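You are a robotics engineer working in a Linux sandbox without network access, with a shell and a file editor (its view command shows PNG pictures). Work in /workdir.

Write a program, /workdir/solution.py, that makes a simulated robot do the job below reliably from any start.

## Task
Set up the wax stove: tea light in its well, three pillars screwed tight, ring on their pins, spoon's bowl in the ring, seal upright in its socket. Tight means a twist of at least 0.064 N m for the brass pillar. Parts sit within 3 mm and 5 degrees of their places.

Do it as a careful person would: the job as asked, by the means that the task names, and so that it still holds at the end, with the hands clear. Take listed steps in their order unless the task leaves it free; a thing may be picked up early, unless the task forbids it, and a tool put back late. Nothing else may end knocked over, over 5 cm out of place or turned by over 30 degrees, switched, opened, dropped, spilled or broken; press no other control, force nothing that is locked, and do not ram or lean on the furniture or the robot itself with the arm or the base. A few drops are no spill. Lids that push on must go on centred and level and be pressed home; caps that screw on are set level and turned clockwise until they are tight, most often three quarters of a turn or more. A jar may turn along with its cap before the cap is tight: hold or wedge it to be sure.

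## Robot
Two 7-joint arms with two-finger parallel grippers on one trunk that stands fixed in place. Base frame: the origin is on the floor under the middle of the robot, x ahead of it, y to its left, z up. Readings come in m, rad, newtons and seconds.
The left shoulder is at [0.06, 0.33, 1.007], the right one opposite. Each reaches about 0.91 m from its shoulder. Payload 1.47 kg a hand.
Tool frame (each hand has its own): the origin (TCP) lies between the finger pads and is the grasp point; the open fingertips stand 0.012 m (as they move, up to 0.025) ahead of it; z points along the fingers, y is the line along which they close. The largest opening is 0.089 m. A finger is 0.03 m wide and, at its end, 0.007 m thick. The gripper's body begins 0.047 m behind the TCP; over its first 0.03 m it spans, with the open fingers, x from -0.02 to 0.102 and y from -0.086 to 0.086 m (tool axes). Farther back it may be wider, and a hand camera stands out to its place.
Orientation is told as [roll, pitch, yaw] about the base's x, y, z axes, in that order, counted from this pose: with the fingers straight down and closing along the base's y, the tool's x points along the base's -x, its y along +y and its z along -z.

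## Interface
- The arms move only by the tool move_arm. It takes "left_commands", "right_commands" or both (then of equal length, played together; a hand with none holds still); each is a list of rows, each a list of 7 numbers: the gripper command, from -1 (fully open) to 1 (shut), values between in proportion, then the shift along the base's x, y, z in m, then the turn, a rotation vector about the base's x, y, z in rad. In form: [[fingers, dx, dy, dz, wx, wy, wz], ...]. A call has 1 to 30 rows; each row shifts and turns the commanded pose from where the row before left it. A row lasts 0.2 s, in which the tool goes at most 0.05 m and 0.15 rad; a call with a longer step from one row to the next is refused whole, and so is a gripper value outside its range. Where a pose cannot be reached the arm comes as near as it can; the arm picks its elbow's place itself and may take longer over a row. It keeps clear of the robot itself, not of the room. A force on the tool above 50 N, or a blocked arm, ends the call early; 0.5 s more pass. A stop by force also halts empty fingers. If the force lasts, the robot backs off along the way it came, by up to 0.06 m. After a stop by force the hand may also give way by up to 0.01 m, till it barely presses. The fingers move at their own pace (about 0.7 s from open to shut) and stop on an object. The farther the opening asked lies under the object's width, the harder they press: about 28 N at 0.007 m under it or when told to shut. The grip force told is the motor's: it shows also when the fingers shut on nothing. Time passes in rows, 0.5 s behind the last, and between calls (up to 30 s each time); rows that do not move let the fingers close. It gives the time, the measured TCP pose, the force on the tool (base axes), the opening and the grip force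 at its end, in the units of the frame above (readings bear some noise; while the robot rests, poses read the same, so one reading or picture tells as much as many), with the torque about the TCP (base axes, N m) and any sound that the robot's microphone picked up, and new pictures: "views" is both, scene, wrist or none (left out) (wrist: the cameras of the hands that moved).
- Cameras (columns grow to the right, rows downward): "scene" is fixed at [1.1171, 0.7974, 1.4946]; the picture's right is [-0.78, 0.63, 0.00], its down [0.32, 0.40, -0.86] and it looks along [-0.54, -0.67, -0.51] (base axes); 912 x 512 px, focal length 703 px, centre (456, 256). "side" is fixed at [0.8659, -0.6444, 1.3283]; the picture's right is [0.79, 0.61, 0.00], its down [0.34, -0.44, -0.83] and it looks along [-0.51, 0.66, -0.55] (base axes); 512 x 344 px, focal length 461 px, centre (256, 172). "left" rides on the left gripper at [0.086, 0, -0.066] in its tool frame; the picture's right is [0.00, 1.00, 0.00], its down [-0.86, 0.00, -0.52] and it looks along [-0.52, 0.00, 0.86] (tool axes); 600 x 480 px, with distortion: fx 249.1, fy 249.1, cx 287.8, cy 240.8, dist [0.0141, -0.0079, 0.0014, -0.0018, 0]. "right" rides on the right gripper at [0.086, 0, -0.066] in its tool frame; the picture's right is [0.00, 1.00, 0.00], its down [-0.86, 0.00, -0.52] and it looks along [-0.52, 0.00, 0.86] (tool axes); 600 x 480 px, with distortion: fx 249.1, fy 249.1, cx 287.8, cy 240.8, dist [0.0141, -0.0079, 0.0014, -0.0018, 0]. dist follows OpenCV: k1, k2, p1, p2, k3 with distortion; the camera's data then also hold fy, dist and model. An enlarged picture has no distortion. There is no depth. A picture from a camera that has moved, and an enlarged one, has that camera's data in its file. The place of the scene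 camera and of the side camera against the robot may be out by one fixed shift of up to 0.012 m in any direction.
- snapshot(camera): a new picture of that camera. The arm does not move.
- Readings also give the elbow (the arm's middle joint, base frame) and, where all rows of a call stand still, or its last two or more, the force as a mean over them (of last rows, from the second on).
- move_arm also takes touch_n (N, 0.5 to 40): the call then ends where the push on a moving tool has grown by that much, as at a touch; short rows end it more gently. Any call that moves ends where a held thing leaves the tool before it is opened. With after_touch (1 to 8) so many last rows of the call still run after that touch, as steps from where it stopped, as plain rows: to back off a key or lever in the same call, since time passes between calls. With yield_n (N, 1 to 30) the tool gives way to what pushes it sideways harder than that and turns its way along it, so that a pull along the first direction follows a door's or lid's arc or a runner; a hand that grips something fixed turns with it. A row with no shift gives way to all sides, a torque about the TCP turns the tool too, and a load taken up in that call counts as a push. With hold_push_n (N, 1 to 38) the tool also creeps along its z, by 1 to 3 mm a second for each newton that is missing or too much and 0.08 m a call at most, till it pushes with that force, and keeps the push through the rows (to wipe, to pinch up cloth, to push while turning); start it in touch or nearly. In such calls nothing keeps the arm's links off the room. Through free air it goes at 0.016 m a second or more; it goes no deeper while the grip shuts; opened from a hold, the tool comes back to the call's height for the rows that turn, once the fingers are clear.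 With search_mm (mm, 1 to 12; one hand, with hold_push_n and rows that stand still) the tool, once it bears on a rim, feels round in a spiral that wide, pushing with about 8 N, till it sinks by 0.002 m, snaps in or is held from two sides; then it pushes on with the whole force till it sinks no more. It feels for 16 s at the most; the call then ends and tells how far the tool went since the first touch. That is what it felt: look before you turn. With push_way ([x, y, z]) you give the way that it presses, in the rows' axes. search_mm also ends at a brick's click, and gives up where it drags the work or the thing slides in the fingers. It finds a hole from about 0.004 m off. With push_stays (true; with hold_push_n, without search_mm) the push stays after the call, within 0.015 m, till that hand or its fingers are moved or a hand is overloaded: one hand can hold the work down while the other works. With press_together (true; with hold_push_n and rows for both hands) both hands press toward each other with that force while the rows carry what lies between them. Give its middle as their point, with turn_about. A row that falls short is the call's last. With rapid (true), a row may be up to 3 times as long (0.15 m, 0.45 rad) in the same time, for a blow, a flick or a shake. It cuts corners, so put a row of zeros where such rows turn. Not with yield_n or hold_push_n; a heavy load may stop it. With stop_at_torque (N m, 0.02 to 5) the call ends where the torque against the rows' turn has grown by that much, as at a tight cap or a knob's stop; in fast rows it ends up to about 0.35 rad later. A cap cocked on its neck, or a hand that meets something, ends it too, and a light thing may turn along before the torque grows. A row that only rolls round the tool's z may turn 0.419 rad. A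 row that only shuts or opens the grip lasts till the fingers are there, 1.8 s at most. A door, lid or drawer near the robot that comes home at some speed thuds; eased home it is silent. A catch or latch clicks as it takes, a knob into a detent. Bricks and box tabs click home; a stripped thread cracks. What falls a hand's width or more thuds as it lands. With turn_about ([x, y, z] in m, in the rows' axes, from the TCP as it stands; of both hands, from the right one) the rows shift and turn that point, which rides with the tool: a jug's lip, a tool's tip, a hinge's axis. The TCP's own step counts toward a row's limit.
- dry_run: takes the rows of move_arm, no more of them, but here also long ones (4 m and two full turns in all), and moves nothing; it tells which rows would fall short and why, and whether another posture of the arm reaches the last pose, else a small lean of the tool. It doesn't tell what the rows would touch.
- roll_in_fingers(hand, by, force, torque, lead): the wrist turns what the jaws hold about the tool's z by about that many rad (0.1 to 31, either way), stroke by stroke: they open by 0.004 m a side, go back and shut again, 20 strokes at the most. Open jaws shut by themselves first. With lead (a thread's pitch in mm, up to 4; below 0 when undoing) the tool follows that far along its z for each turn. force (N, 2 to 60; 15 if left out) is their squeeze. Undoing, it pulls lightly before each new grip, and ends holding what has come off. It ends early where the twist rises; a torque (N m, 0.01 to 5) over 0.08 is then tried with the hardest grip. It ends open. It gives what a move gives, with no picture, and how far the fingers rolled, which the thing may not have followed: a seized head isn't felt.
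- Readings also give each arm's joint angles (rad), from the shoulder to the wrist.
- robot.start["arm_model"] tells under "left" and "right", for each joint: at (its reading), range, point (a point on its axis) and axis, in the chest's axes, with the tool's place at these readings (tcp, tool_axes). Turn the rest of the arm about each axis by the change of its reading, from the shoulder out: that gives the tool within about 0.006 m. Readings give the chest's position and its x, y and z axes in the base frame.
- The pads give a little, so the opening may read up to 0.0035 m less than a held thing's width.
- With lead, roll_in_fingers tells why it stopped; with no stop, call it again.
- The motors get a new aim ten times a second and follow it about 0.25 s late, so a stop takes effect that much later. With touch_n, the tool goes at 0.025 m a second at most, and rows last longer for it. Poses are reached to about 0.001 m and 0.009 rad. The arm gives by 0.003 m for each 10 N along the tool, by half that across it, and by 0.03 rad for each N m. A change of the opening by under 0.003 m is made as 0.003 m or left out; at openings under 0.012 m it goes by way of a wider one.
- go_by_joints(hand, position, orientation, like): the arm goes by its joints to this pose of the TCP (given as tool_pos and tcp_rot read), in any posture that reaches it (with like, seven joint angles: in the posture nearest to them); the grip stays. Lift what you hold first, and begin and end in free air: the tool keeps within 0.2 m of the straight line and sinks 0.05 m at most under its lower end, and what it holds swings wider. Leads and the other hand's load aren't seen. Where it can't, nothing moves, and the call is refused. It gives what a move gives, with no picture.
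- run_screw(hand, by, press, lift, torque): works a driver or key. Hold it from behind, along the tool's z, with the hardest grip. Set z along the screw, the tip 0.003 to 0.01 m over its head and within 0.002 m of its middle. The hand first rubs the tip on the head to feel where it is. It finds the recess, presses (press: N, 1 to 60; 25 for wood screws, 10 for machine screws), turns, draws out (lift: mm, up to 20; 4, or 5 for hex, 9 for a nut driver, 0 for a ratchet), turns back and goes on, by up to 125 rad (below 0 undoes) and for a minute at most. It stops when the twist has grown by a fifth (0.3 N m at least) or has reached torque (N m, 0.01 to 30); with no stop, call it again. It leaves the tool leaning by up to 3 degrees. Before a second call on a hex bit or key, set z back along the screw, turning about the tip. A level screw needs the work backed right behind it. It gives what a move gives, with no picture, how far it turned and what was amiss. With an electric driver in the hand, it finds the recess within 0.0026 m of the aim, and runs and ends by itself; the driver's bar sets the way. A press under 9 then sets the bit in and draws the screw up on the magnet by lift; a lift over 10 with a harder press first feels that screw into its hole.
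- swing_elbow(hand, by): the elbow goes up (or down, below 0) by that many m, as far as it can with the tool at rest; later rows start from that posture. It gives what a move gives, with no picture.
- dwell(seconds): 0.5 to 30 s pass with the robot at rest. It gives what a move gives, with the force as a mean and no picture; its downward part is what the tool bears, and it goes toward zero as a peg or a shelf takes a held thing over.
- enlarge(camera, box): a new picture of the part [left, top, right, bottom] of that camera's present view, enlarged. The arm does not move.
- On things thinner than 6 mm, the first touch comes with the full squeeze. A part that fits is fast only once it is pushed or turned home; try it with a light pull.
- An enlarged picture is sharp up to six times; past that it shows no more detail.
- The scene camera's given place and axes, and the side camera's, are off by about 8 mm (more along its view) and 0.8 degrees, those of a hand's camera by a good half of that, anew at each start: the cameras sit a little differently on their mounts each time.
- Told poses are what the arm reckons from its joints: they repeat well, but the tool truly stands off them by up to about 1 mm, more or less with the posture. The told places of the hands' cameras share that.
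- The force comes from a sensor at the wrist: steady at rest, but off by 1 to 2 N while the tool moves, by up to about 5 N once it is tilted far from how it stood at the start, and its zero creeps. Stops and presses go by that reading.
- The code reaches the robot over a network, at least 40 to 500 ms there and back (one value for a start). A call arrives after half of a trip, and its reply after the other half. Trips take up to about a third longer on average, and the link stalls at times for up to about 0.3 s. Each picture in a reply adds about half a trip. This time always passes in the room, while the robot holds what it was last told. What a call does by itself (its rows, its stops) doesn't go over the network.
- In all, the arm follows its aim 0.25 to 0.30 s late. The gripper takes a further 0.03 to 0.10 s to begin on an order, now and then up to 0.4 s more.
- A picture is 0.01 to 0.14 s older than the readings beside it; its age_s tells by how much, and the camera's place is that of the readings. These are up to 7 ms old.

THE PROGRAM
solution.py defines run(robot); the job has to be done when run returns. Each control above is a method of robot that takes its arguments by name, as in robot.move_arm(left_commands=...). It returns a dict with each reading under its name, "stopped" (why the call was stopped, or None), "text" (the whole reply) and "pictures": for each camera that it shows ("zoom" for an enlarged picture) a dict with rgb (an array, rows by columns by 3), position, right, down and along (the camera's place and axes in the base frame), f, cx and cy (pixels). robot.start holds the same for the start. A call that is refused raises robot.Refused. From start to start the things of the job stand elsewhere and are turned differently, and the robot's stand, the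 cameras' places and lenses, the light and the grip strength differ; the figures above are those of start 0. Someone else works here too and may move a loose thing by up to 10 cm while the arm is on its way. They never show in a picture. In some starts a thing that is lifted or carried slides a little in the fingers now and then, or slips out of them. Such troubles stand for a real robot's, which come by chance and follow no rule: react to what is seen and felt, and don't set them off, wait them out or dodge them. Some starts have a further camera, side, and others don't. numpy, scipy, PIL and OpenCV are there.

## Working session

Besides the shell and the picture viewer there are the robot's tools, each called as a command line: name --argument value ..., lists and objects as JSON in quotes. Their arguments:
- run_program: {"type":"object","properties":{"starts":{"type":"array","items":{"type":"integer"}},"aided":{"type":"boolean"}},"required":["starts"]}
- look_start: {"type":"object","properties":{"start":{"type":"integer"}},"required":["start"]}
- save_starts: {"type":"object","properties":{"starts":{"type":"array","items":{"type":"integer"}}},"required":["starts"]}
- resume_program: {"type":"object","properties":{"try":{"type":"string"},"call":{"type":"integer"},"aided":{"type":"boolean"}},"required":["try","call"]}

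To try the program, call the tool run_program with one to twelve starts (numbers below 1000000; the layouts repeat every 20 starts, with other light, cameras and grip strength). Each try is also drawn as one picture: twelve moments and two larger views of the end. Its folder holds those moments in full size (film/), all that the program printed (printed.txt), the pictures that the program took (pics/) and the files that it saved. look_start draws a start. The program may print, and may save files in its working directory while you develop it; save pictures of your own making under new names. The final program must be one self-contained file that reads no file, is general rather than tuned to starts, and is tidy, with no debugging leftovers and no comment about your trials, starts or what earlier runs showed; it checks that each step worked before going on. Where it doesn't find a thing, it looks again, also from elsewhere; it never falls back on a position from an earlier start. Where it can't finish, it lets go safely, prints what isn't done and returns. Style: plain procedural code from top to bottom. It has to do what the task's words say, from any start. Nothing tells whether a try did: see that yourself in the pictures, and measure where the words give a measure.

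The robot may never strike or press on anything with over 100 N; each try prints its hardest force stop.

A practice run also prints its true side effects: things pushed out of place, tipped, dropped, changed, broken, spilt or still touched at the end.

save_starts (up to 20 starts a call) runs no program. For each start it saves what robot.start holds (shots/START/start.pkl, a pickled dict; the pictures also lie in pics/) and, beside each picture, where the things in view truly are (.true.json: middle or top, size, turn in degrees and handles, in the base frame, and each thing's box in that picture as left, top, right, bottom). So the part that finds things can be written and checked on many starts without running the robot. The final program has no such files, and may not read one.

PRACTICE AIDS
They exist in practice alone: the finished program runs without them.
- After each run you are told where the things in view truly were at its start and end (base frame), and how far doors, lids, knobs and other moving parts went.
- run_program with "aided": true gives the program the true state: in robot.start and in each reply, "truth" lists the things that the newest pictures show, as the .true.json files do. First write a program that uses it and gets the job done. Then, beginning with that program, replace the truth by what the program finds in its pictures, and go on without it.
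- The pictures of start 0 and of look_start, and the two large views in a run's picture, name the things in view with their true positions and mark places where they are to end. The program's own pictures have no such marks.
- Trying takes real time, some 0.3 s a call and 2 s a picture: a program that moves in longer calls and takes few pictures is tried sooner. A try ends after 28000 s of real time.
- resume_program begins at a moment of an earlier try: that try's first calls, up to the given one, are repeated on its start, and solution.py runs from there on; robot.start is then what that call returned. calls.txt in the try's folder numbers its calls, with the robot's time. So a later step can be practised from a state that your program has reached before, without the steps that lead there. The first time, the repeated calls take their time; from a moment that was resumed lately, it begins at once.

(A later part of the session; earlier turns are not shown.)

```bash
cd /workdir && cat src/c_arm.py src/d_cam.py
```

```text
# ---------------------------------------------------------------- the arms

SIDE = {"left": 1, "right": -1}
OTHER = {"left": "right", "right": "left"}
DOWN = np.diag([-1.0, 1.0, -1.0])
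OPEN = 0.089
WRIST_BACK, WRIST_ASIDE = 0.247, 0.076
FULL_STRETCH = 0.645
CRUISE = 0.115
EASY_POSTURE = [0.3, -0.7, -0.3, 2.3, -0.2, 1.5, -1.4]


def call(job, control, **arguments):
    reply = getattr(job.robot, control)(**arguments)
    if "left_tool_pos" in reply:
        job.now, job.settled = reply, control == "dwell"
    return reply


def settle(job):
    if not job.settled:
        call(job, "dwell", seconds=0.5)


def tool(job, hand):
    axes = Rotation.from_euler("xyz", job.now[hand + "_tcp_rot"]).as_matrix() @ DOWN
    return frame(job.now[hand + "_tool_pos"], axes)


def gap(job, hand):
    return job.now[hand + "_finger_gap"]


def fingertip(opening):
    """How far the fingertips stand ahead of the TCP; the fingers swing on a linkage."""
    return np.sqrt(0.055 ** 2 - (opening / 2 - 0.009) ** 2) - 0.030


def hand_boxes(opening):
    """The low and high corners of boxes round the half of the hand at y > 0, in the tool frame."""
    half, tip = opening / 2 / MM, fingertip(opening) / MM
    return np.array([[(-15, half, tip - 7), (15, half + 7.5, tip)],
                     [(-15, half, tip - 38), (15, half + 14, tip - 7)],
                     [(-20, half, -47), (20, half + 26, tip - 36)],
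                     [(-20, 0, -77), (102, 86, -47)],
                     [(-55, 0, -260), (110, 86, -77)]]) * MM


def hand_corners(opening):
    corners = np.array([c for box in hand_boxes(opening) for c in product(*box.T)])
    return np.vstack([corners, corners * [1, -1, 1]])


def bearing(job, hand, place):
    return heading(place - job.shoulder[hand])


def stretch(job, hand, T):
    """The distance from shoulder to wrist that a tool pose needs."""
    way = T[:3, 3] - WRIST_BACK * T[:3, 2] - job.shoulder[hand]
    along = way @ T[:3, 2]
    return np.hypot(norm(way - along * T[:3, 2]) - WRIST_ASIDE, along)


def lean_and_twist(job, hand, T, near=np.pi):
    """A tool pose's lean from the plumb line, and its twist.

    The twist is the tool's yaw counted from the bearing of the shoulder, in the way
    that the last joint turns; that joint's stops lie near 0 and 2 pi.
    """
    lean = swing(-Z, T[:3, 2])
    upright = turn(-lean) @ T[:3, :3] @ DOWN
    twist = SIDE[hand] * (heading(upright[:, 0]) - bearing(job, hand, T[:3, 3]))
    return lean, (twist - near + np.pi) % (2 * np.pi) + near - np.pi


def posed(job, hand, place, twist, lean=(0, 0, 0)):
    yaw = bearing(job, hand, place) + SIDE[hand] * twist
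    return frame(place, turn(lean) @ turn(yaw * Z) @ DOWN)


def eased(job, hand, T, pivot):
    """The pose, leaned outward about the pivot as far as it takes to bring it within reach."""
    axis = unit(np.cross(T[:3, 3] - job.shoulder[hand], Z))
    for angle in np.arange(0, 0.9, 0.03):
        leaned = frame(pivot, turn(angle * axis)) @ frame(-pivot) @ T
        if stretch(job, hand, leaned) < FULL_STRETCH - 4 * MM:
            break
    return leaned


def overhead(job, hand, T, points):
    """The pose above T at which the tool's points are higher than all things on the table."""
    above = raised(T, max(0, job.table + CRUISE - apply(T, points)[:, 2].min()))
    return eased(job, hand, above, above[:3, 3])


def path(job, hand, start, goal, twists, step=0.045, angle=0.14):
    """Poses along a straight line. The twists at its ends are taken nearest to the given ones."""
    lean0, twist0 = lean_and_twist(job, hand, start, twists[0])
    lean1, twist1 = lean_and_twist(job, hand, goal, twists[1])
    yaw0 = bearing(job, hand, start[:3, 3]) + SIDE[hand] * twist0
    yaw1 = bearing(job, hand, goal[:3, 3]) + SIDE[hand] * twist1
    way = goal[:3, 3] - start[:3, 3]
    count = int(max(norm(way) / step, (abs(yaw1 - yaw0) + norm(lean1 - lean0)) / angle)) + 1
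    return [frame(start[:3, 3] + s * way,
                  turn(lean0 + s * (lean1 - lean0)) @ turn((yaw0 + s * (yaw1 - yaw0)) * Z) @ DOWN)
            for s in np.linspace(0, 1, count + 1)]


def rows_along(job, hand, poses):
    return [[job.grip[hand], *map(float, np.r_[b[:3, 3] - a[:3, 3], rotvec(b[:3, :3] @ a[:3, :3].T)])]
            for a, b in zip(poses, poses[1:])]


def twist_now(job, hand):
    return lean_and_twist(job, hand, tool(job, hand), job.now[hand + "_joint angles"][6] + np.pi)[1]


def play(job, hand, rows, **options):
    """Plays the rows, and tells why they were stopped. A part that is lost on the way is a setback."""
    for first in range(0, len(rows), 30):
        reply = call(job, "move_arm", **{hand + "_commands": rows[first:first + 30]}, **options)
        if job.load[hand] and gap(job, hand) < job.load[hand].width - 5 * MM:
            name, job.load[hand] = job.load[hand].name, None
            job.loose[name].insert(0, frame(np.r_[tool(job, hand)[:2, 3], job.table]))
            raise Setback(f"the {name} left the fingers")
        if reply["stopped"]:
            return reply["stopped"]
    return None


def move(job, hand, goal, step=0.045, unwind=False, **options):
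    """Goes straight to the goal; with unwind, the long way round if the last joint needs that."""
    twist = twist_now(job, hand)
    poses = path(job, hand, tool(job, hand), goal, (twist, np.pi if unwind else twist), step)
    return play(job, hand, rows_along(job, hand, poses), **options)


def carried_points(job, hand):
    load = job.load[hand]
    corners = hand_corners(gap(job, hand))
    return np.vstack([corners, apply(load.held, BODIES[load.name])]) if load else corners


def rise(job, hand):
    start = tool(job, hand)
    above = overhead(job, hand, start, carried_points(job, hand))
    if above[2, 3] > start[2, 3] + 3 * MM:
        move(job, hand, above, 0.03)


def travel(job, hand, goal):
    """Takes the tool to the pose above the goal, over all things on the table."""
    rise(job, hand)
    points = carried_points(job, hand)
    start, end = tool(job, hand), overhead(job, hand, goal, points)
    way = path(job, hand, start, end, (twist_now(job, hand), np.pi))
    dip = job.table + CRUISE - min(apply(T, points)[:, 2].min() for T in way)
    if dip > 8 * MM:
        move(job, hand, raised(start, dip))
        end = raised(end, dip)
    stopped = move(job, hand, end, 0.035 if job.load[hand] else 0.048, unwind=True)
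    if stopped:
        raise Setback(f"the {hand} arm was stopped on its way: {stopped}")


def park(job, hand):
    if hand not in job.parked:
        travel(job, hand, posed(job, hand, np.array([0.33, 0.42 * SIDE[hand], job.table + 0.32]), 1.5))
        job.parked.add(hand)


def take_turn(job, hand):
    """Clears the other arm out of the way, and unwinds this one if its upper joints near their stops."""
    park(job, OTHER[hand])
    joints = job.now[hand + "_joint angles"]
    if not job.load[hand] and max(abs(joints[0]), abs(joints[2])) > 2.1:
        park(job, hand)
        with suppress(job.robot.Refused):
            call(job, "go_by_joints", hand=hand, position=list(job.now[hand + "_tool_pos"]),
                 orientation=list(job.now[hand + "_tcp_rot"]), like=EASY_POSTURE)
    job.parked.discard(hand)


def set_fingers(job, hand, opening):
    job.grip[hand] = float(np.clip(1 - 2 * opening / OPEN, -1, 1))
    play(job, hand, [[job.grip[hand], 0, 0, 0, 0, 0, 0]])


def trim(job, hand, goal, point, within):
    """Takes out the arm's own sticking, till a point on the tool is at its goal."""
    for tries in range(4):
        settle(job)
        miss = apply(goal, point) - apply(tool(job, hand), point)
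        if norm(miss) > 5 * MM:
            raise Setback(f"the {hand} arm did not get where it should")
        if tries == 3 or norm(miss[:2]) < within and abs(miss[2]) < 2 * within:
            return
        play(job, hand, [[job.grip[hand], *(0.6 * miss).tolist(), 0, 0, 0]])


# ---------------------------------------------------------------- pictures

LENS = frame([0.086, 0, -0.066], turn(-0.5436 * Y) @ turn(np.pi / 2 * Z))
LEAST_FALL = {"marble": 0.08, "yellow": 0.08, "red": 0.03, "light": 0.06, "brown": 0.04}
LEAST_CHANGE = 0.035


def channels(rgb):
    """Maps in which the materials stand out, whatever the brightness."""
    smooth = cv2.GaussianBlur(rgb.astype(np.float32), (0, 0), 0.9)
    red, green, blue = np.moveaxis(smooth, 2, 0)
    r, g, b = np.log(red + 8), np.log(green + 8), np.log(blue + 8)
    light = (r + g + b) / 3
    return {"colour": smooth, "yellow": g - b, "red": r - g, "light": light, "brown": r - g - 0.3 * light,
            "marble": (1.5 * blue - 0.5 * red) / (np.percentile(green, 90) + 1)}


def look(job, hand, point, radius):
    """An enlarged picture of a ball round the point, from where the hand is."""
    settle(job)
    lens = job.lens[hand]
    height, width = lens["rgb"].shape[:2]
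    x, y, z = apply(inv(tool(job, hand) @ LENS @ job.mount[hand]), point)
    z = max(z, 0.03)
    half = np.array([width, height]) * np.clip(lens["f"] * radius / z / height, 1 / 12, 0.5)
    middle = np.clip(np.array([x, y]) / z * lens["f"] + [lens["cx"], lens["cy"]],
                     half, [width, height] - half)
    box = [int(round(v)) for v in (*(middle - half), *(middle + half))]
    picture = call(job, "enlarge", camera=hand, box=box)["pictures"]["zoom"]
    axes = np.array([picture["right"], picture["down"], picture["along"]]).T
    wrist = frame(job.now[hand + "_tool_pos"], turn(rotvec(axes)) @ LENS[:3, :3].T)
    view = SimpleNamespace(wrist=wrist, pose=wrist @ LENS @ job.mount[hand], f=picture["f"],
                           centre=np.array([picture["cx"], picture["cy"]]) - 0.5,
                           maps=channels(picture["rgb"]))
    return blanked(view, [apply(wrist, points) for points in finger_shapes(gap(job, hand))])


def blanked(view, shapes, margin=0):
    """A copy of the view that shows nothing of these convex shapes, nor of so many pixels round them."""
    maps = {channel: image.copy() for channel, image in view.maps.items()}
    for points, image in product(shapes, maps.values()):
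        corners = hull(view, points)[1].round().astype(np.int32)
        cv2.fillConvexPoly(image, corners, [np.nan] * 3)
        cv2.polylines(image, [corners], True, [np.nan] * 3, 1 + 2 * margin)
    return SimpleNamespace(**{**vars(view), "maps": maps})


def finger_shapes(opening):
    """Convex outlines of the fingers, their links and the gripper's body, in the tool frame."""
    half, tip = opening / 2 / MM, fingertip(opening) / MM
    shapes = [block((-30, 30), (-60, 60), (-47, -80))]
    for side in (-1, 1):
        shapes.append(np.vstack([
            block((-15, 15), (side * half, side * (half + 7)), (tip,)),
            block((-15, 15), (side * half, side * (half + 12)), (tip - 38,))]))
        shapes.append(np.vstack([
            block((-19, 19), (side * (half + 3), side * (half + 24)), (tip - 36, tip - 60)),
            block((-19, 19), (side * 10, side * 48), (-60,))]))
    return shapes


def project(view, points):
    seen = (points - view.pose[:3, 3]) @ view.pose[:3, :3]
    return seen[..., :2] / np.maximum(seen[..., 2:], MM) * view.f + view.centre


def sample(image, pixels):
    """The image's values at rows of pixels; not a number where it shows nothing."""
    pixels = np.clip(pixels, -9, 9999).astype(np.float32)
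    return np.vstack([cv2.remap(image, pixels[first:first + 30000], None, cv2.INTER_LINEAR,
                                borderValue=[np.nan] * 3) for first in range(0, len(pixels), 30000)])


def hull(view, points):
    """The corners of a convex shape's outline: their indices, and their pixels."""
    pixels = project(view, points)
    corners = cv2.convexHull(pixels.astype(np.float32), returnPoints=False)[:, 0]
    return corners, pixels[corners]


def covered(view, points, pixels, margin):
    corners = hull(view, points)[1]
    outward = unit((np.roll(corners, -1, 0) - corners)[:, ::-1] * [1, -1])
    return (pixels @ outward.T - (corners * outward).sum(1) < margin).all(1)


def outline(view, points):
    """Evenly spread points on a convex shape's outline, and its outward normals in the picture."""
    corners, pixels = hull(view, points)
    sides = np.roll(pixels, -1, 0) - pixels
    ends = np.r_[0, np.cumsum(norm(sides, axis=1) + 1e-6)]
    count = int(np.clip(ends[-1] / 5, 12, 100))
    marks = (np.arange(count) + 0.5) * ends[-1] / count
    side = np.searchsorted(ends, marks) - 1
    share = ((marks - ends[side]) / np.diff(ends)[side])[:, None]
    spots = points[corners[side]] * (1 - share) + points[np.roll(corners, -1)[side]] * share
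    return spots, unit(sides[side][:, ::-1] * [1, -1])


def visible_outlines(view, shape, T, hidden):
    """For each piece of a shape at pose T, the points of its outline that the view can show."""
    eye = view.pose[:3, 3]
    placed = [apply(T, part.points) for part in shape]
    for part, points in zip(shape, placed):
        spots, normals = outline(view, points)
        pixels = project(view, spots)
        keep = np.ones(len(spots), bool)
        if part.kind == "solid":
            for other, other_points in zip(shape, placed):
                if other is not part and other.kind == "solid":
                    keep &= ~covered(view, other_points, pixels + normals, 0.5)
        else:
            keep &= (eye - spots) @ T[:3, 2] > 0.15 * norm(eye - spots, axis=1)
        if part.kind == "bore":
            keep &= ((spots - points.mean(0)) * (eye - spots)).sum(1) > 0
        if part.kind == "top":
            share = apply(inv(T), spots)[:, :2] / part.points.max(0)[:2]
            beyond = share * apply(inv(T), eye)[:2] / part.points.max(0)[:2]
            keep &= ((abs(share) > 0.999) & (beyond < 1)).any(1) & (abs(share).min(1) < 0.8)
        for other_points in hidden:
            keep &= ~covered(view, other_points, pixels, 2.0) | (spots[:, 2] > other_points[:, 2].max() - 2 * MM)
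        if keep.any():
            yield part, spots[keep], normals[keep]


def pixel_size(view, spots):
    return max(np.median(apply(inv(view.pose), spots)[:, 2]), 0.03) / view.f


def edge_profiles(view, part, spots, normals, steps):
    """Across an outline: how fast the colour changes, and how much that is like the piece's edge."""
    across = project(view, spots)[:, None] + normals[:, None] * steps[:, None]
    along = (normals[:, ::-1] * [1, -1])[:, None]
    colour = np.mean([sample(view.maps["colour"], across + s * along) for s in (-2, 0, 2)], 0)
    change = norm(colour[:, 3:-1] - colour[:, 1:-3], axis=2)
    strength = change / (norm(colour[:, 2:-2], axis=2) + 40) / LEAST_CHANGE
    if part.channel:
        values = part.sign * sample(view.maps[part.channel], across)
        strength = np.minimum(strength, (values[:, :-4] - values[:, 4:]) / LEAST_FALL[part.channel])
    return change, strength


def find_edges(view, part, spots, normals, reach):
    """Searches across an outline for the piece's edge: its offsets, where found, where in view."""
    size = pixel_size(view, spots)
    half = int((reach + part.lip) / size) + 2
    steps = np.arange(-half - 3, half + 4.0)
    change, strength = edge_profiles(view, part, spots, normals, steps)
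    shown = np.isfinite(strength[:, half - 1:half + 4]).all(1)
    before, at, after = change[:, :-2], change[:, 1:-1], change[:, 2:]
    peaks = (at >= before) & (at > after) & (strength[:, 1:-1] > 1)
    strength = np.where(peaks, strength[:, 1:-1], 0)
    for step in range(2, int(part.lip / size) + 1):
        strength[:, :-step] *= ~peaks[:, step:]
    merit = strength / (strength + 1.5) * (1 - 0.6 * (steps[3:-3] / half) ** 2)
    best = np.arange(len(spots)), merit.argmax(1)
    bend = np.minimum(before[best] - 2 * at[best] + after[best], -1e-9)
    offset = steps[3:-3][best[1]] + 0.5 * (before[best] - after[best]) / bend
    return offset * size, shown & (merit[best] > 0), shown


def fit(views, shape, T, spread, reaches, basis=None, hidden=(), least=12):
    """Moves a shape from pose T till its outlines lie on the edges in the views.

    spread is how far it may plausibly shift and turn along the axes of basis (its own
    frame if none is given); each outline may also seem a little too wide or too narrow.
    Gives the pose and the share of the outlines that is matched. That share is not a
    number, and so neither high nor low, where less than least points of them are in view.
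    """
    basis = T if basis is None else basis
    local, x, matched = inv(basis) @ T, np.zeros(6), 0.0
    for reach in np.array(reaches) * MM:
        slopes, offsets, blurs, total = [], [], [], 0
        for view in views:
            for part, spots, normals in visible_outlines(view, shape, T, list(hidden)):
                offset, found, shown = find_edges(view, part, spots, normals, reach)
                seen = apply(inv(view.pose), spots)
                push = np.c_[normals, -(normals * seen[:, :2] / seen[:, 2:]).sum(1)]
                push = push @ view.pose[:3, :3].T @ basis[:3, :3]
                arm = apply(inv(basis), spots) - x[:3]
                slopes.append(np.c_[push, np.cross(arm, push)][found])
                offsets.append(offset[found])
                blurs.append(np.hypot(0.35 * MM, pixel_size(view, spots)))
                total += shown.sum()
        counts = list(map(len, offsets))
        if total < least:
            return basis @ local, np.nan
        if sum(counts) < 8:
            return T, 0.0
        J = np.c_[np.vstack(slopes), np.repeat(np.eye(len(counts)), counts, 0)]
        r, blur, step = np.concatenate(offsets), np.repeat(blurs, counts), np.zeros(J.shape[1])
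        prior = np.r_[spread, 0.6 * np.array(blurs)] ** -2.0
        pull = prior * np.r_[x, np.zeros(len(counts))]
        for share in (1, 0.5, 0.3, 0.2, 0.2):
            softness = np.maximum(share * reach, 0.4 * blur)
            weight = 0.3 / (1 + ((r - J @ step) / softness) ** 2) / np.maximum(blur, 0.5 * reach) ** 2
            step = np.linalg.solve((J.T * weight) @ J + np.diag(prior), (J.T * weight) @ r - pull)
        x = np.r_[x[:3] + step[:3], rotvec(turn(step[3:6]) @ turn(x[3:]))]
        T = basis @ nudge(x) @ local
        matched = (abs(r - J[:, :6] @ step[:6]) < np.maximum(blur, 0.4 * reach)).sum() / total
    return T, matched
```

```bash
cd /workdir && cat src/e_find.py src/f_plan.py
```

```text
# ---------------------------------------------------------------- finding things

COUNT = {"base": 1, "tray": 2, "tea light": 1, "pillar": 3, "ring": 1, "spoon": 1, "seal": 1}
ZONES = np.array([(0.55, 0.0), (0.55, 0.25), (0.53, -0.24), (0.5, 0.48), (0.5, -0.48),
                  (0.72, 0.16), (0.72, -0.16)])
SIGHT = {"tea light": 0.035, "pillar": 0.04, "ring": 0.055, "spoon": 0.08, "seal": 0.055}
HINTED, SEEN, SURE = 0.2, 0.42, 0.75
JOLTS = [s * v for v in np.diag([0.004] * 3 + [0.14] * 2 + [0.07])[::-1] for s in (1, -1)]
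END_FOR_END = frame(PILLAR_HEIGHT * Z, turn(np.pi * X))
MATCHED = 0.5


def likeness(views, m, places, axes):
    """How well the views show a mark of a part at each of the places and axes; 1 is best."""
    pairs = []
    for view in views:
        into_view = view.pose[:3, :3].T
        origins = ((places - view.pose[:3, 3]) @ into_view.T).astype(np.float32)
        turned = (into_view @ axes).astype(np.float32)
        if m.flanks:
            turned[..., 0] = unit(np.cross(origins, turned[..., 2]))
        values = []
        for points in (m.inside, m.outside):
            seen = origins[:, None] + (turned @ points.T.astype(np.float32)).swapaxes(-1, -2)
            pixels = seen[..., :2] / np.maximum(seen[..., 2:], MM) * view.f + view.centre
            values.append(sample(view.maps[m.channel], pixels))
        pairs.append(np.clip((values[0] - values[1]) / m.contrast, -1, 1))
    pairs = np.hstack(pairs)
    return np.nansum(pairs, 1) / np.maximum(np.isfinite(pairs).sum(1), 0.7 * pairs.shape[1])


def candidates(views, name, spot, radius, heights):
    """Rough poses of a part whose first mark lies near the spot at one of the heights, best first."""
    first, *others = MARKS[name]
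    middle = first.inside.mean(0)
    steps = np.arange(-radius, radius, 3 * MM)
    places = np.stack(np.meshgrid(spot[0] + steps, spot[1] + steps, heights), -1).reshape(-1, 3)
    scores = likeness(views, first, places - middle, np.eye(3))
    best = np.argsort(-scores)[:1000]
    axes = np.tile(ATTITUDES[name], (len(best), 1, 1))
    places, scores = (np.repeat(a[best], len(ATTITUDES[name]), 0) for a in (places, scores))
    for m in others:
        scores = scores + likeness(views, m, places - axes @ middle, axes)
        best = np.argsort(-scores)[:20000]
        places, axes, scores = places[best], axes[best], scores[best]
    found = []
    while len(found) < 3 + 2 * COUNT[name] and len(scores) and scores[0] > 0.35 * len(MARKS[name]):
        found.append(frame(places[0] - axes[0] @ middle, axes[0]))
        rest = norm(places - places[0], axis=1) > 12 * MM
        places, axes, scores = places[rest], axes[rest], scores[rest]
    return found


def lying(T):
    return T[2, 2] < 0.7


def standing(name, T):
    return name in ("tea light", "pillar", "seal") and angle_between(T[:3, 2], Z) < 0.13


def middle_of(name, T):
    return apply(T, SHAPES[name][0].points.mean(0))


def centre_of(name, T):
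    return apply(T, (BODIES[name].min(0) + BODIES[name].max(0)) / 2)


def apart(name, T, U):
    return norm(middle_of(name, T) - middle_of(name, U))


def solids(name, T):
    return [apply(T, part.points) for part in SHAPES[name] if part.kind == "solid"]


def on_the_stove(job, but=None):
    return [points for name, T in job.done if T is not but for points in solids(name, job.base @ T)]


def still_loose(job, name):
    return COUNT[name] - sum(other == name for other, _ in job.done)


def fit_loose(job, views, name, T, reaches=(6, 4, 3, 2, 1.5, 1.2)):
    """Fits a part that rests by itself; a turned part that is nearly upright stands plumb."""
    plumb, pivot = standing(name, T), frame(middle_of(name, T))
    if plumb:
        T = pivot @ frame(axes=turn(swing(T[:3, 2], Z))) @ inv(pivot) @ T
    tilt = 0.004 if plumb else 0.02 if name in ("base", "tray") else 0.15
    spread = [0.01, 0.01, 0.001 if name == "tray" else 0.01, tilt, tilt, 0.15]
    return fit(views, SHAPES[name], T, spread, reaches, pivot, [] if name == "base" else on_the_stove(job))


def rated_fit(job, views, name, T):
    """How much the views show a loose part near pose T, and its fitted pose."""
    T, matched = fit_loose(job, views, name, T)
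    if min(apply(T, part.points)[:, 2].min() for part in SHAPES[name]) < job.table - 5 * MM:
        return 0, T
    alike = np.mean([likeness(views, m, T[None, :3, 3], T[None, :3, :3]) for m in MARKS[name]])
    return np.nan_to_num(matched) * alike, T


def best_fit(job, views, name, rating, T):
    """Fits a part again from poses round a doubtful one, since a fit may catch on a wrong edge."""
    for jolt in JOLTS:
        if rating < SURE:
            pivot = frame(middle_of(name, T))
            new_rating, U = rated_fit(job, views, name, pivot @ nudge(jolt) @ inv(pivot) @ T)
            if new_rating > rating + 0.03:
                rating, T = new_rating, U
    return rating, T


def right_way_round(job, views, T):
    """The pose of a lying pillar, whose ends differ only by the pin."""
    return max((fit_loose(job, views, "pillar", U) for U in (T, T @ END_FOR_END)), key=lambda f: f[1])[0]


def distinct(name, rated, count):
    """The best of the rated poses that lie apart from each other, best first."""
    kept, least = [], {"tray": 0.15, "pillar": 0.011}.get(name, 0.022)
    for rating, T in sorted(rated, key=lambda r: -r[0]):
        if rating > HINTED and all(apart(name, T, U) > least for _, U in kept):
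            kept.append((rating, T))
    return kept[:count]


def detect(job, views, name, spot, radius):
    """Ratings and poses of what looks like a part near the spot that is not yet in its place."""
    highest = 95 if name in ("ring", "spoon") and job.done else 52
    rests = {"tray": [16], "base": range(4, 46, 6)}.get(name, range(5, highest, 6))
    count = still_loose(job, name)
    if name in ("pillar", "seal"):
        views = [blanked(view, on_the_stove(job), 1) for view in views]  # brass there looks too much like them
    rated = [rated_fit(job, views, name, T)
             for T in candidates(views, name, spot, radius, job.table + np.array(rests) * MM)]
    if name in job.loose:
        rated = [best_fit(job, views, name, *r) for r in distinct(name, rated, count + 1)]
    if name == "pillar":
        rated = [(rating, right_way_round(job, views, T) if lying(T) else T) for rating, T in rated]
    return distinct(name, rated, count)


def view_from(job, hand, point, radius, twist, distance, pitch=0.0):
    """Brings the hand's camera to bear on a point, and takes a picture."""
    axes = posed(job, hand, point, twist)[:3, :3] @ turn(pitch * Y)
    for away in distance + np.arange(0, 0.2, 0.02):
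        T = eased(job, hand, frame(point - axes @ apply(LENS, away * Z), axes), point)
        if apply(T, carried_points(job, hand))[:, 2].min() > job.table + CRUISE:
            break
    travel(job, hand, T)
    return look(job, hand, point, radius)


def two_views(job, hand, point, radius, twists):
    take_turn(job, hand)
    if gap(job, hand) < 0.08:
        rise(job, hand)
        set_fingers(job, hand, OPEN)
    order = sorted(twists, key=lambda t: abs(t - twist_now(job, hand)))
    return [view_from(job, hand, point, radius, t, 0.14 + radius) for t in order]


def nearer_hand(spot):
    return "left" if spot[1] > 0 else "right"


def take_note(job, name, rated):
    """Notes where parts of a kind were seen anew, keeps the places of the others, and gives the new ones."""
    fresh = [T for rating, T in rated if rating > SEEN]
    unseen = [T for T in job.loose[name] if all(apart(name, T, U) > 0.012 for U in fresh)]
    job.loose[name] = (fresh + unseen)[:still_loose(job, name)]
    return fresh


def survey(job, hand, spot, radius, twists):
    """Looks at a part of the table from two sides, and notes anew what lies there."""
    views = two_views(job, hand, np.r_[spot[:2], job.table + 0.02], radius, twists)
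    rated = {name: detect(job, views, name, spot, radius) for name in job.loose if still_loose(job, name)}
    for name in rated:
        take_note(job, name, rated[name])
    return views, rated


def note_trays(job, views, spot, radius):
    for T in [T for rating, T in detect(job, views, "tray", spot, radius) if rating > 0.35]:
        job.fixed += [("tray", T), ("tray floor", T)]
        for U in (T, T @ spin(np.pi)):
            if np.mean([likeness(views, m, U[None, :3, 3], U[:3, :3]) for m in MARKS["fittings"]]) > 0.5:
                job.fixed.append(("fittings", U))


def search_plan(job, last_seen):
    """Where to look, how wide and from which sides: at the last places first, then all over."""
    aside = 0.9 * (job.setbacks % 3)
    for spot in last_seen:
        yield spot, 0.16, (1.0 + aside, 2.7 + aside)
    for twists in ((0.6, 2.4), (3.6, 5.4)):
        for spot in sorted(ZONES, key=lambda z: norm(z - last_seen[0][:2]) if last_seen else 0):
            yield spot, 0.22, twists


def find(job, name):
    """Gives views that show loose parts of a kind, and their poses; what does not stand gets a close look."""
    for spot, radius, twists in search_plan(job, [centre_of(name, T) for T in job.loose[name]]):
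        hand = nearer_hand(spot)
        views, rated = survey(job, hand, spot, radius, twists)
        plain = [T for rating, T in rated[name] if rating > SEEN and standing(name, T)]
        if plain:
            return views, plain
        for _, T in rated[name]:
            spot, radius = centre_of(name, T), SIGHT[name] + 0.02
            views = two_views(job, hand, spot, radius, twists)
            fresh = take_note(job, name, detect(job, views, name, spot, radius))
            if fresh:
                return views, fresh
    raise Unfinished(f"the {name} is nowhere to be seen")


def find_base(job, hand):
    last_seen = [] if job.base is None else [job.base[:3, 3]]
    for spot, radius, twists in search_plan(job, last_seen):
        views = two_views(job, hand, np.r_[spot[:2], job.table + 0.02], radius, twists)
        found = detect(job, views, "base", spot, radius + 0.06)
        if found:
            job.base = found[0][1]
            return
    raise Unfinished("the stove's base is nowhere to be seen")


def calibrate(job, hand):
    """Finds how the camera sits on its mount, from views of the base; tells whether that worked."""
    take_turn(job, hand)
    sights, spread = [], [0.02] * 3 + [0.03] * 3
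    for twist, pitch, distance in ((0.6, -0.35, 0.22), (0.6, 0.15, 0.22), (1.7, 0, 0.2),
                                   (2.9, 0.35, 0.22), (2.9, -0.2, 0.22)):
        view = view_from(job, hand, job.base[:3, 3], 0.115, twist, distance, pitch)
        T, _ = fit([view], SHAPES["base"][:3], job.base, spread, (14, 10, 7, 5, 3, 2))
        T, matched = fit([view], SHAPES["base"], T, spread, (2, 1, 0.6, 0.5))
        if matched > MATCHED:
            sights.append((view.wrist @ LENS, inv(view.pose) @ T))

    def misses(x):
        errors = [inv(job.base @ nudge(x[6:])) @ camera @ nudge(x[:6]) @ seen for camera, seen in sights]
        return np.concatenate([np.r_[e[:3, 3], 0.2 * rotvec(e[:3, :3])] for e in errors]) / MM

    if len(sights) < 4:
        return False
    solution = least_squares(misses, np.zeros(12), x_scale=MM, loss="cauchy", f_scale=0.3)
    if solution.fun.std() > 0.6:
        return False
    job.mount[hand], job.base = nudge(solution.x[:6]), job.base @ nudge(solution.x[6:])
    job.table = apply(job.base, block((-90, 90), (-40, 40), [0]))[:, 2].min() - SLAB_HEIGHT
    return True


def get_bearings(job):
    """Finds the base, calibrates both hand cameras on it, and takes stock of the table."""
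    for hand, zone in (("right", ZONES[2]), ("left", ZONES[1])):
        for attempt in range(4):
            if attempt or job.base is None:
                find_base(job, hand)
            if calibrate(job, hand):
                break
        else:
            raise Unfinished(f"the {hand} camera's views of the base do not agree")
        spot = zone + [0, job.base[1, 3]]
        note_trays(job, survey(job, hand, spot, 0.22, (0.6, 2.4))[0], spot, 0.22)


# ---------------------------------------------------------------- choosing a hand and a grip

TOO_COSTLY = 40


def obstacles(job, near, leave_out=None):
    """Rows for the points of the things round a place: x, y, z and the margin to keep from them."""
    things = [(name, T, 1 if name == "tray floor" else 2) for name, T in job.fixed]
    things += [("slab", job.base, 1), ("studs", job.base, 2)]
    things += [(name, job.base @ T, 3) for name, T in job.done]
    things += [(name, T, 7) for name, poses in job.loose.items() for T in poses if T is not leave_out]
    rows = np.vstack([with_margin(apply(T, BODIES[name]), margin) for name, T, margin in things]
                     + [with_margin(points, 2) for points in job.felt])
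    return rows[norm(rows[:, :2] - near[:2], axis=1) < 0.08 + 2 * (rows[:, 2] - job.table).clip(0.01)]


def with_margin(points, margin):
    return np.c_[points, np.full(len(points), margin * MM)]


def crowding(T, opening, rows, floor):
    """A cost that grows as the hand at pose T comes near to the floor or the obstacles."""
    lowest = apply(T, hand_corners(opening))[:, 2].min()
    rows = rows[rows[:, 2] + 5 * rows[:, 3] > lowest]
    local = apply(inv(T), rows[:, :3])
    local[:, 1] = abs(local[:, 1])
    away = np.min([norm(local - local.clip(low, high), axis=1) for low, high in hand_boxes(opening)], 0)
    nearness = (rows[:, 3] / away.clip(0.1 * MM)).max(initial=0)
    return 2 * nearness ** 2 + 2 * (MM / max(lowest - floor, 0.1 * MM)) ** 2


def awkwardness(job, hand, T):
    lean, twist = lean_and_twist(job, hand, T)
    spare = FULL_STRETCH - stretch(job, hand, T)
    if spare < 0 or not 0.4 < twist < 5.9 or norm(lean) > 1.15:
        return np.inf
    return 3 * norm(lean) + 0.08 * (twist - np.pi) ** 2 + 2 * max(0, 1 - spare / 0.025) ** 2


def approaches(way, T):
    """The axes from which the tool may come at a hold on a part at pose T, each with a cost."""
    if way.along is None:
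        return [(turn(swing(Z, T[:3, 2])) @ turn(yaw * Z), 0) for yaw in circle(36)]
    return [(turn(yaw * Z) @ turn(roll * X), 8 * abs(roll))
            for yaw in heading(T[:3, :3] @ way.along) + circle(2) for roll in (0, -0.25, 0.25)]


def grips(job, name, T):
    """All ways to take the part at pose T, each with its cost apart from the arm's."""
    others, own = obstacles(job, centre_of(name, T), T), with_margin(apply(T, BODIES[name]), 1.5)
    bottom = own[:, 2].min()
    floor = max(job.table, bottom) if bottom < job.table + 4 * MM else job.table
    for way in (HOLDS_LYING if lying(T) else HOLDS).get(name, []):
        for (axes, extra), lean, beyond in product(approaches(way, T), way.leans, way.beyonds):
            point = np.array([-way.aside if lean > 0 else way.aside, 0, fingertip(way.width) - beyond])
            pose = frame(apply(T, way.point), axes @ turn(lean * Y) @ DOWN) @ frame(-point)
            held = inv(pose) @ T
            cost, opening = min((crowding(pose, opening, others, floor) + crowding(pose, opening, own, 0), opening)
                                for opening in np.minimum(way.width + np.array([14, 9, 5]) * MM, OPEN))
            cost += crowding(pose, way.width, others, floor) + way.cost + extra + 2 * (1 - beyond / way.beyonds[0])
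            if name == "spoon" and held[0, 3] < 0:
                cost += 3  # the fingers would hide the bowl from the camera
            if cost < TOO_COSTLY:
                yield SimpleNamespace(name=name, held=held, point=point, width=way.width, drop=way.drop,
                                      opening=opening, cost=cost, source=T)


def turns_of(name):
    """The turns about its upright axis in which a part may sit in its place."""
    if name == "spoon":
        return np.linspace(0.9, 2 * np.pi - 0.9, 27)  # the handle leaves the socket free
    return circle(3 if name == "ring" else 36)


def best_seat(job, hand, grip, places):
    """The cheapest of the places, in the base's frame, for a part in this grip; and its cost."""
    rows, options = obstacles(job, apply(job.base, places[0][:3, 3]), grip.source), []
    for place, angle in product(places, turns_of(grip.name)):
        seat = place @ spin(angle)
        pose = raised(job.base @ seat @ inv(grip.held), 3 * grip.drop)
        cost = awkwardness(job, hand, pose) + (1 + np.cos(angle) if grip.name == "spoon" else 0)
        options.append((cost, seat, pose))
    best = np.inf, None
    for cost, seat, pose in sorted(options, key=lambda option: option[0]):
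        if cost < best[0]:
            cost += max(crowding(pose, opening, rows, job.table)
                        for opening in (grip.width, let_go_opening(grip)))
            best = min(best, (cost, seat), key=lambda option: option[0])
    return best


def let_go_opening(grip):
    return min(grip.width + 10 * MM, OPEN)


def within_reach(job, hand, grip, seat):
    """Asks the robot whether the arm can make the whole way."""
    take, put = grip.source @ inv(grip.held), job.base @ seat @ inv(grip.held)
    points = np.vstack([hand_corners(grip.width), apply(grip.held, BODIES[grip.name])])
    over_take, over_put = overhead(job, hand, take, points), overhead(job, hand, put, points)
    poses, twist = [tool(job, hand)], twist_now(job, hand)
    for goal in (over_take, take, over_take, over_put, put):
        poses += path(job, hand, poses[-1], goal, (twist, np.pi), 0.3, 1.0)[1:]
        twist = np.pi
    try:
        reply = call(job, "dry_run", **{hand + "_commands": rows_along(job, hand, poses)})
    except job.robot.Refused:
        return False
    return "fall short" not in reply["text"]


def best_plans(job, hand, choices, places):
    """The few cheapest ways for one hand to bring a part to a place: cost, hand, grip and seat."""
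    options = [(grip.cost + awkwardness(job, hand, grip.source @ inv(grip.held)) + (hand in job.parked), grip)
               for grip in choices]
    plans = []
    for cost, grip in sorted(options, key=lambda option: option[0]):
        if cost > TOO_COSTLY or len(plans) >= 8 and cost + 1.5 > min(p[0] for p in plans):
            break
        seat_cost, seat = best_seat(job, hand, grip, places)
        if cost + seat_cost < TOO_COSTLY:
            plans.append((cost + seat_cost, hand, grip, seat))
    return sorted(plans, key=lambda p: p[0])[:8]


def plan(job, name, poses, places):
    """The hand, grip and seat by which one of the parts at these poses is best brought to a place."""
    choices = [grip for T in poses for grip in grips(job, name, T)]
    plans = [p for hand in SIDE for p in best_plans(job, hand, choices, places)]
    for _, hand, grip, seat in sorted(plans, key=lambda p: p[0]):
        take_turn(job, hand)
        if within_reach(job, hand, grip, seat):
            return hand, grip, seat
    return None


def plan_to_turn(job, name, T):
    """A plan to lay a part down where it lies, but turned another way."""
    pivot, rows = frame(centre_of(name, T)), obstacles(job, centre_of(name, T), T)
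    around = KDTree(rows[rows[:, 2] > apply(T, BODIES[name])[:, 2].min() + 3 * MM, :3])
    for angle in circle(4)[1:]:
        U = pivot @ spin(angle) @ inv(pivot) @ T
        if around.query(apply(U, BODIES[name]))[0].min() > 4 * MM:
            chosen = plan(job, name, [T], [inv(job.base) @ U])
            if chosen:
                return chosen
    return None


def way_out(job, name, T):
    """The short level shift that frees a part best from what stands round it."""
    body, rows = apply(T, BODIES[name]), obstacles(job, centre_of(name, T), T)
    around = KDTree(rows[rows[:, 2] > body[:, 2].min() + 3 * MM, :2])

    def room(shift):
        gaps = [around.query((body + share * shift)[:, :2])[0].min() for share in (0.25, 0.5, 0.75, 1)]
        return np.minimum(gaps, 0.015).sum() - 0.1 * norm(T[:3, 3] + shift - job.base[:3, 3])

    return max((polar(0.02, a) for a in circle(24)), key=room)


def from_under_the_ring(job, name, T):
    """The level shift that a part needs before it is lifted, so as not to take the ring along."""
    if still_loose(job, "ring") or apply(inv(job.base), middle_of(name, T))[2] > PILLAR_HEIGHT:
        return np.zeros(3)
    nearest = min((apply(T, BODIES[name]) - apply(job.base, WELL)) * [1, 1, 0], key=norm)
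    return unit(nearest) * max(0, 46 * MM - norm(nearest))


def press_on(job, name, T):
    """The hand and pose in which shut fingers best bear on the top of a part."""
    body, rows = apply(T, BODIES[name]), obstacles(job, centre_of(name, T), T)
    top = middle_of(name, T)
    top[2] = body[norm((body - top)[:, :2], axis=1) < 0.02, 2].max()
    asides = {"spoon": [0], "ring": [0.024]}.get(name, [0, 0.011])
    poses = [frame(top, turn(yaw * Z) @ DOWN) @ frame([aside, 0, -fingertip(0)])
             for aside, yaw in product(asides, circle(24))]
    cost, hand, pose = min(((crowding(P, 0, rows, job.table) + awkwardness(job, h, P), h, P)
                            for h, P in product(SIDE, poses)), key=lambda option: option[0])
    return (hand, pose) if cost < TOO_COSTLY else None
```

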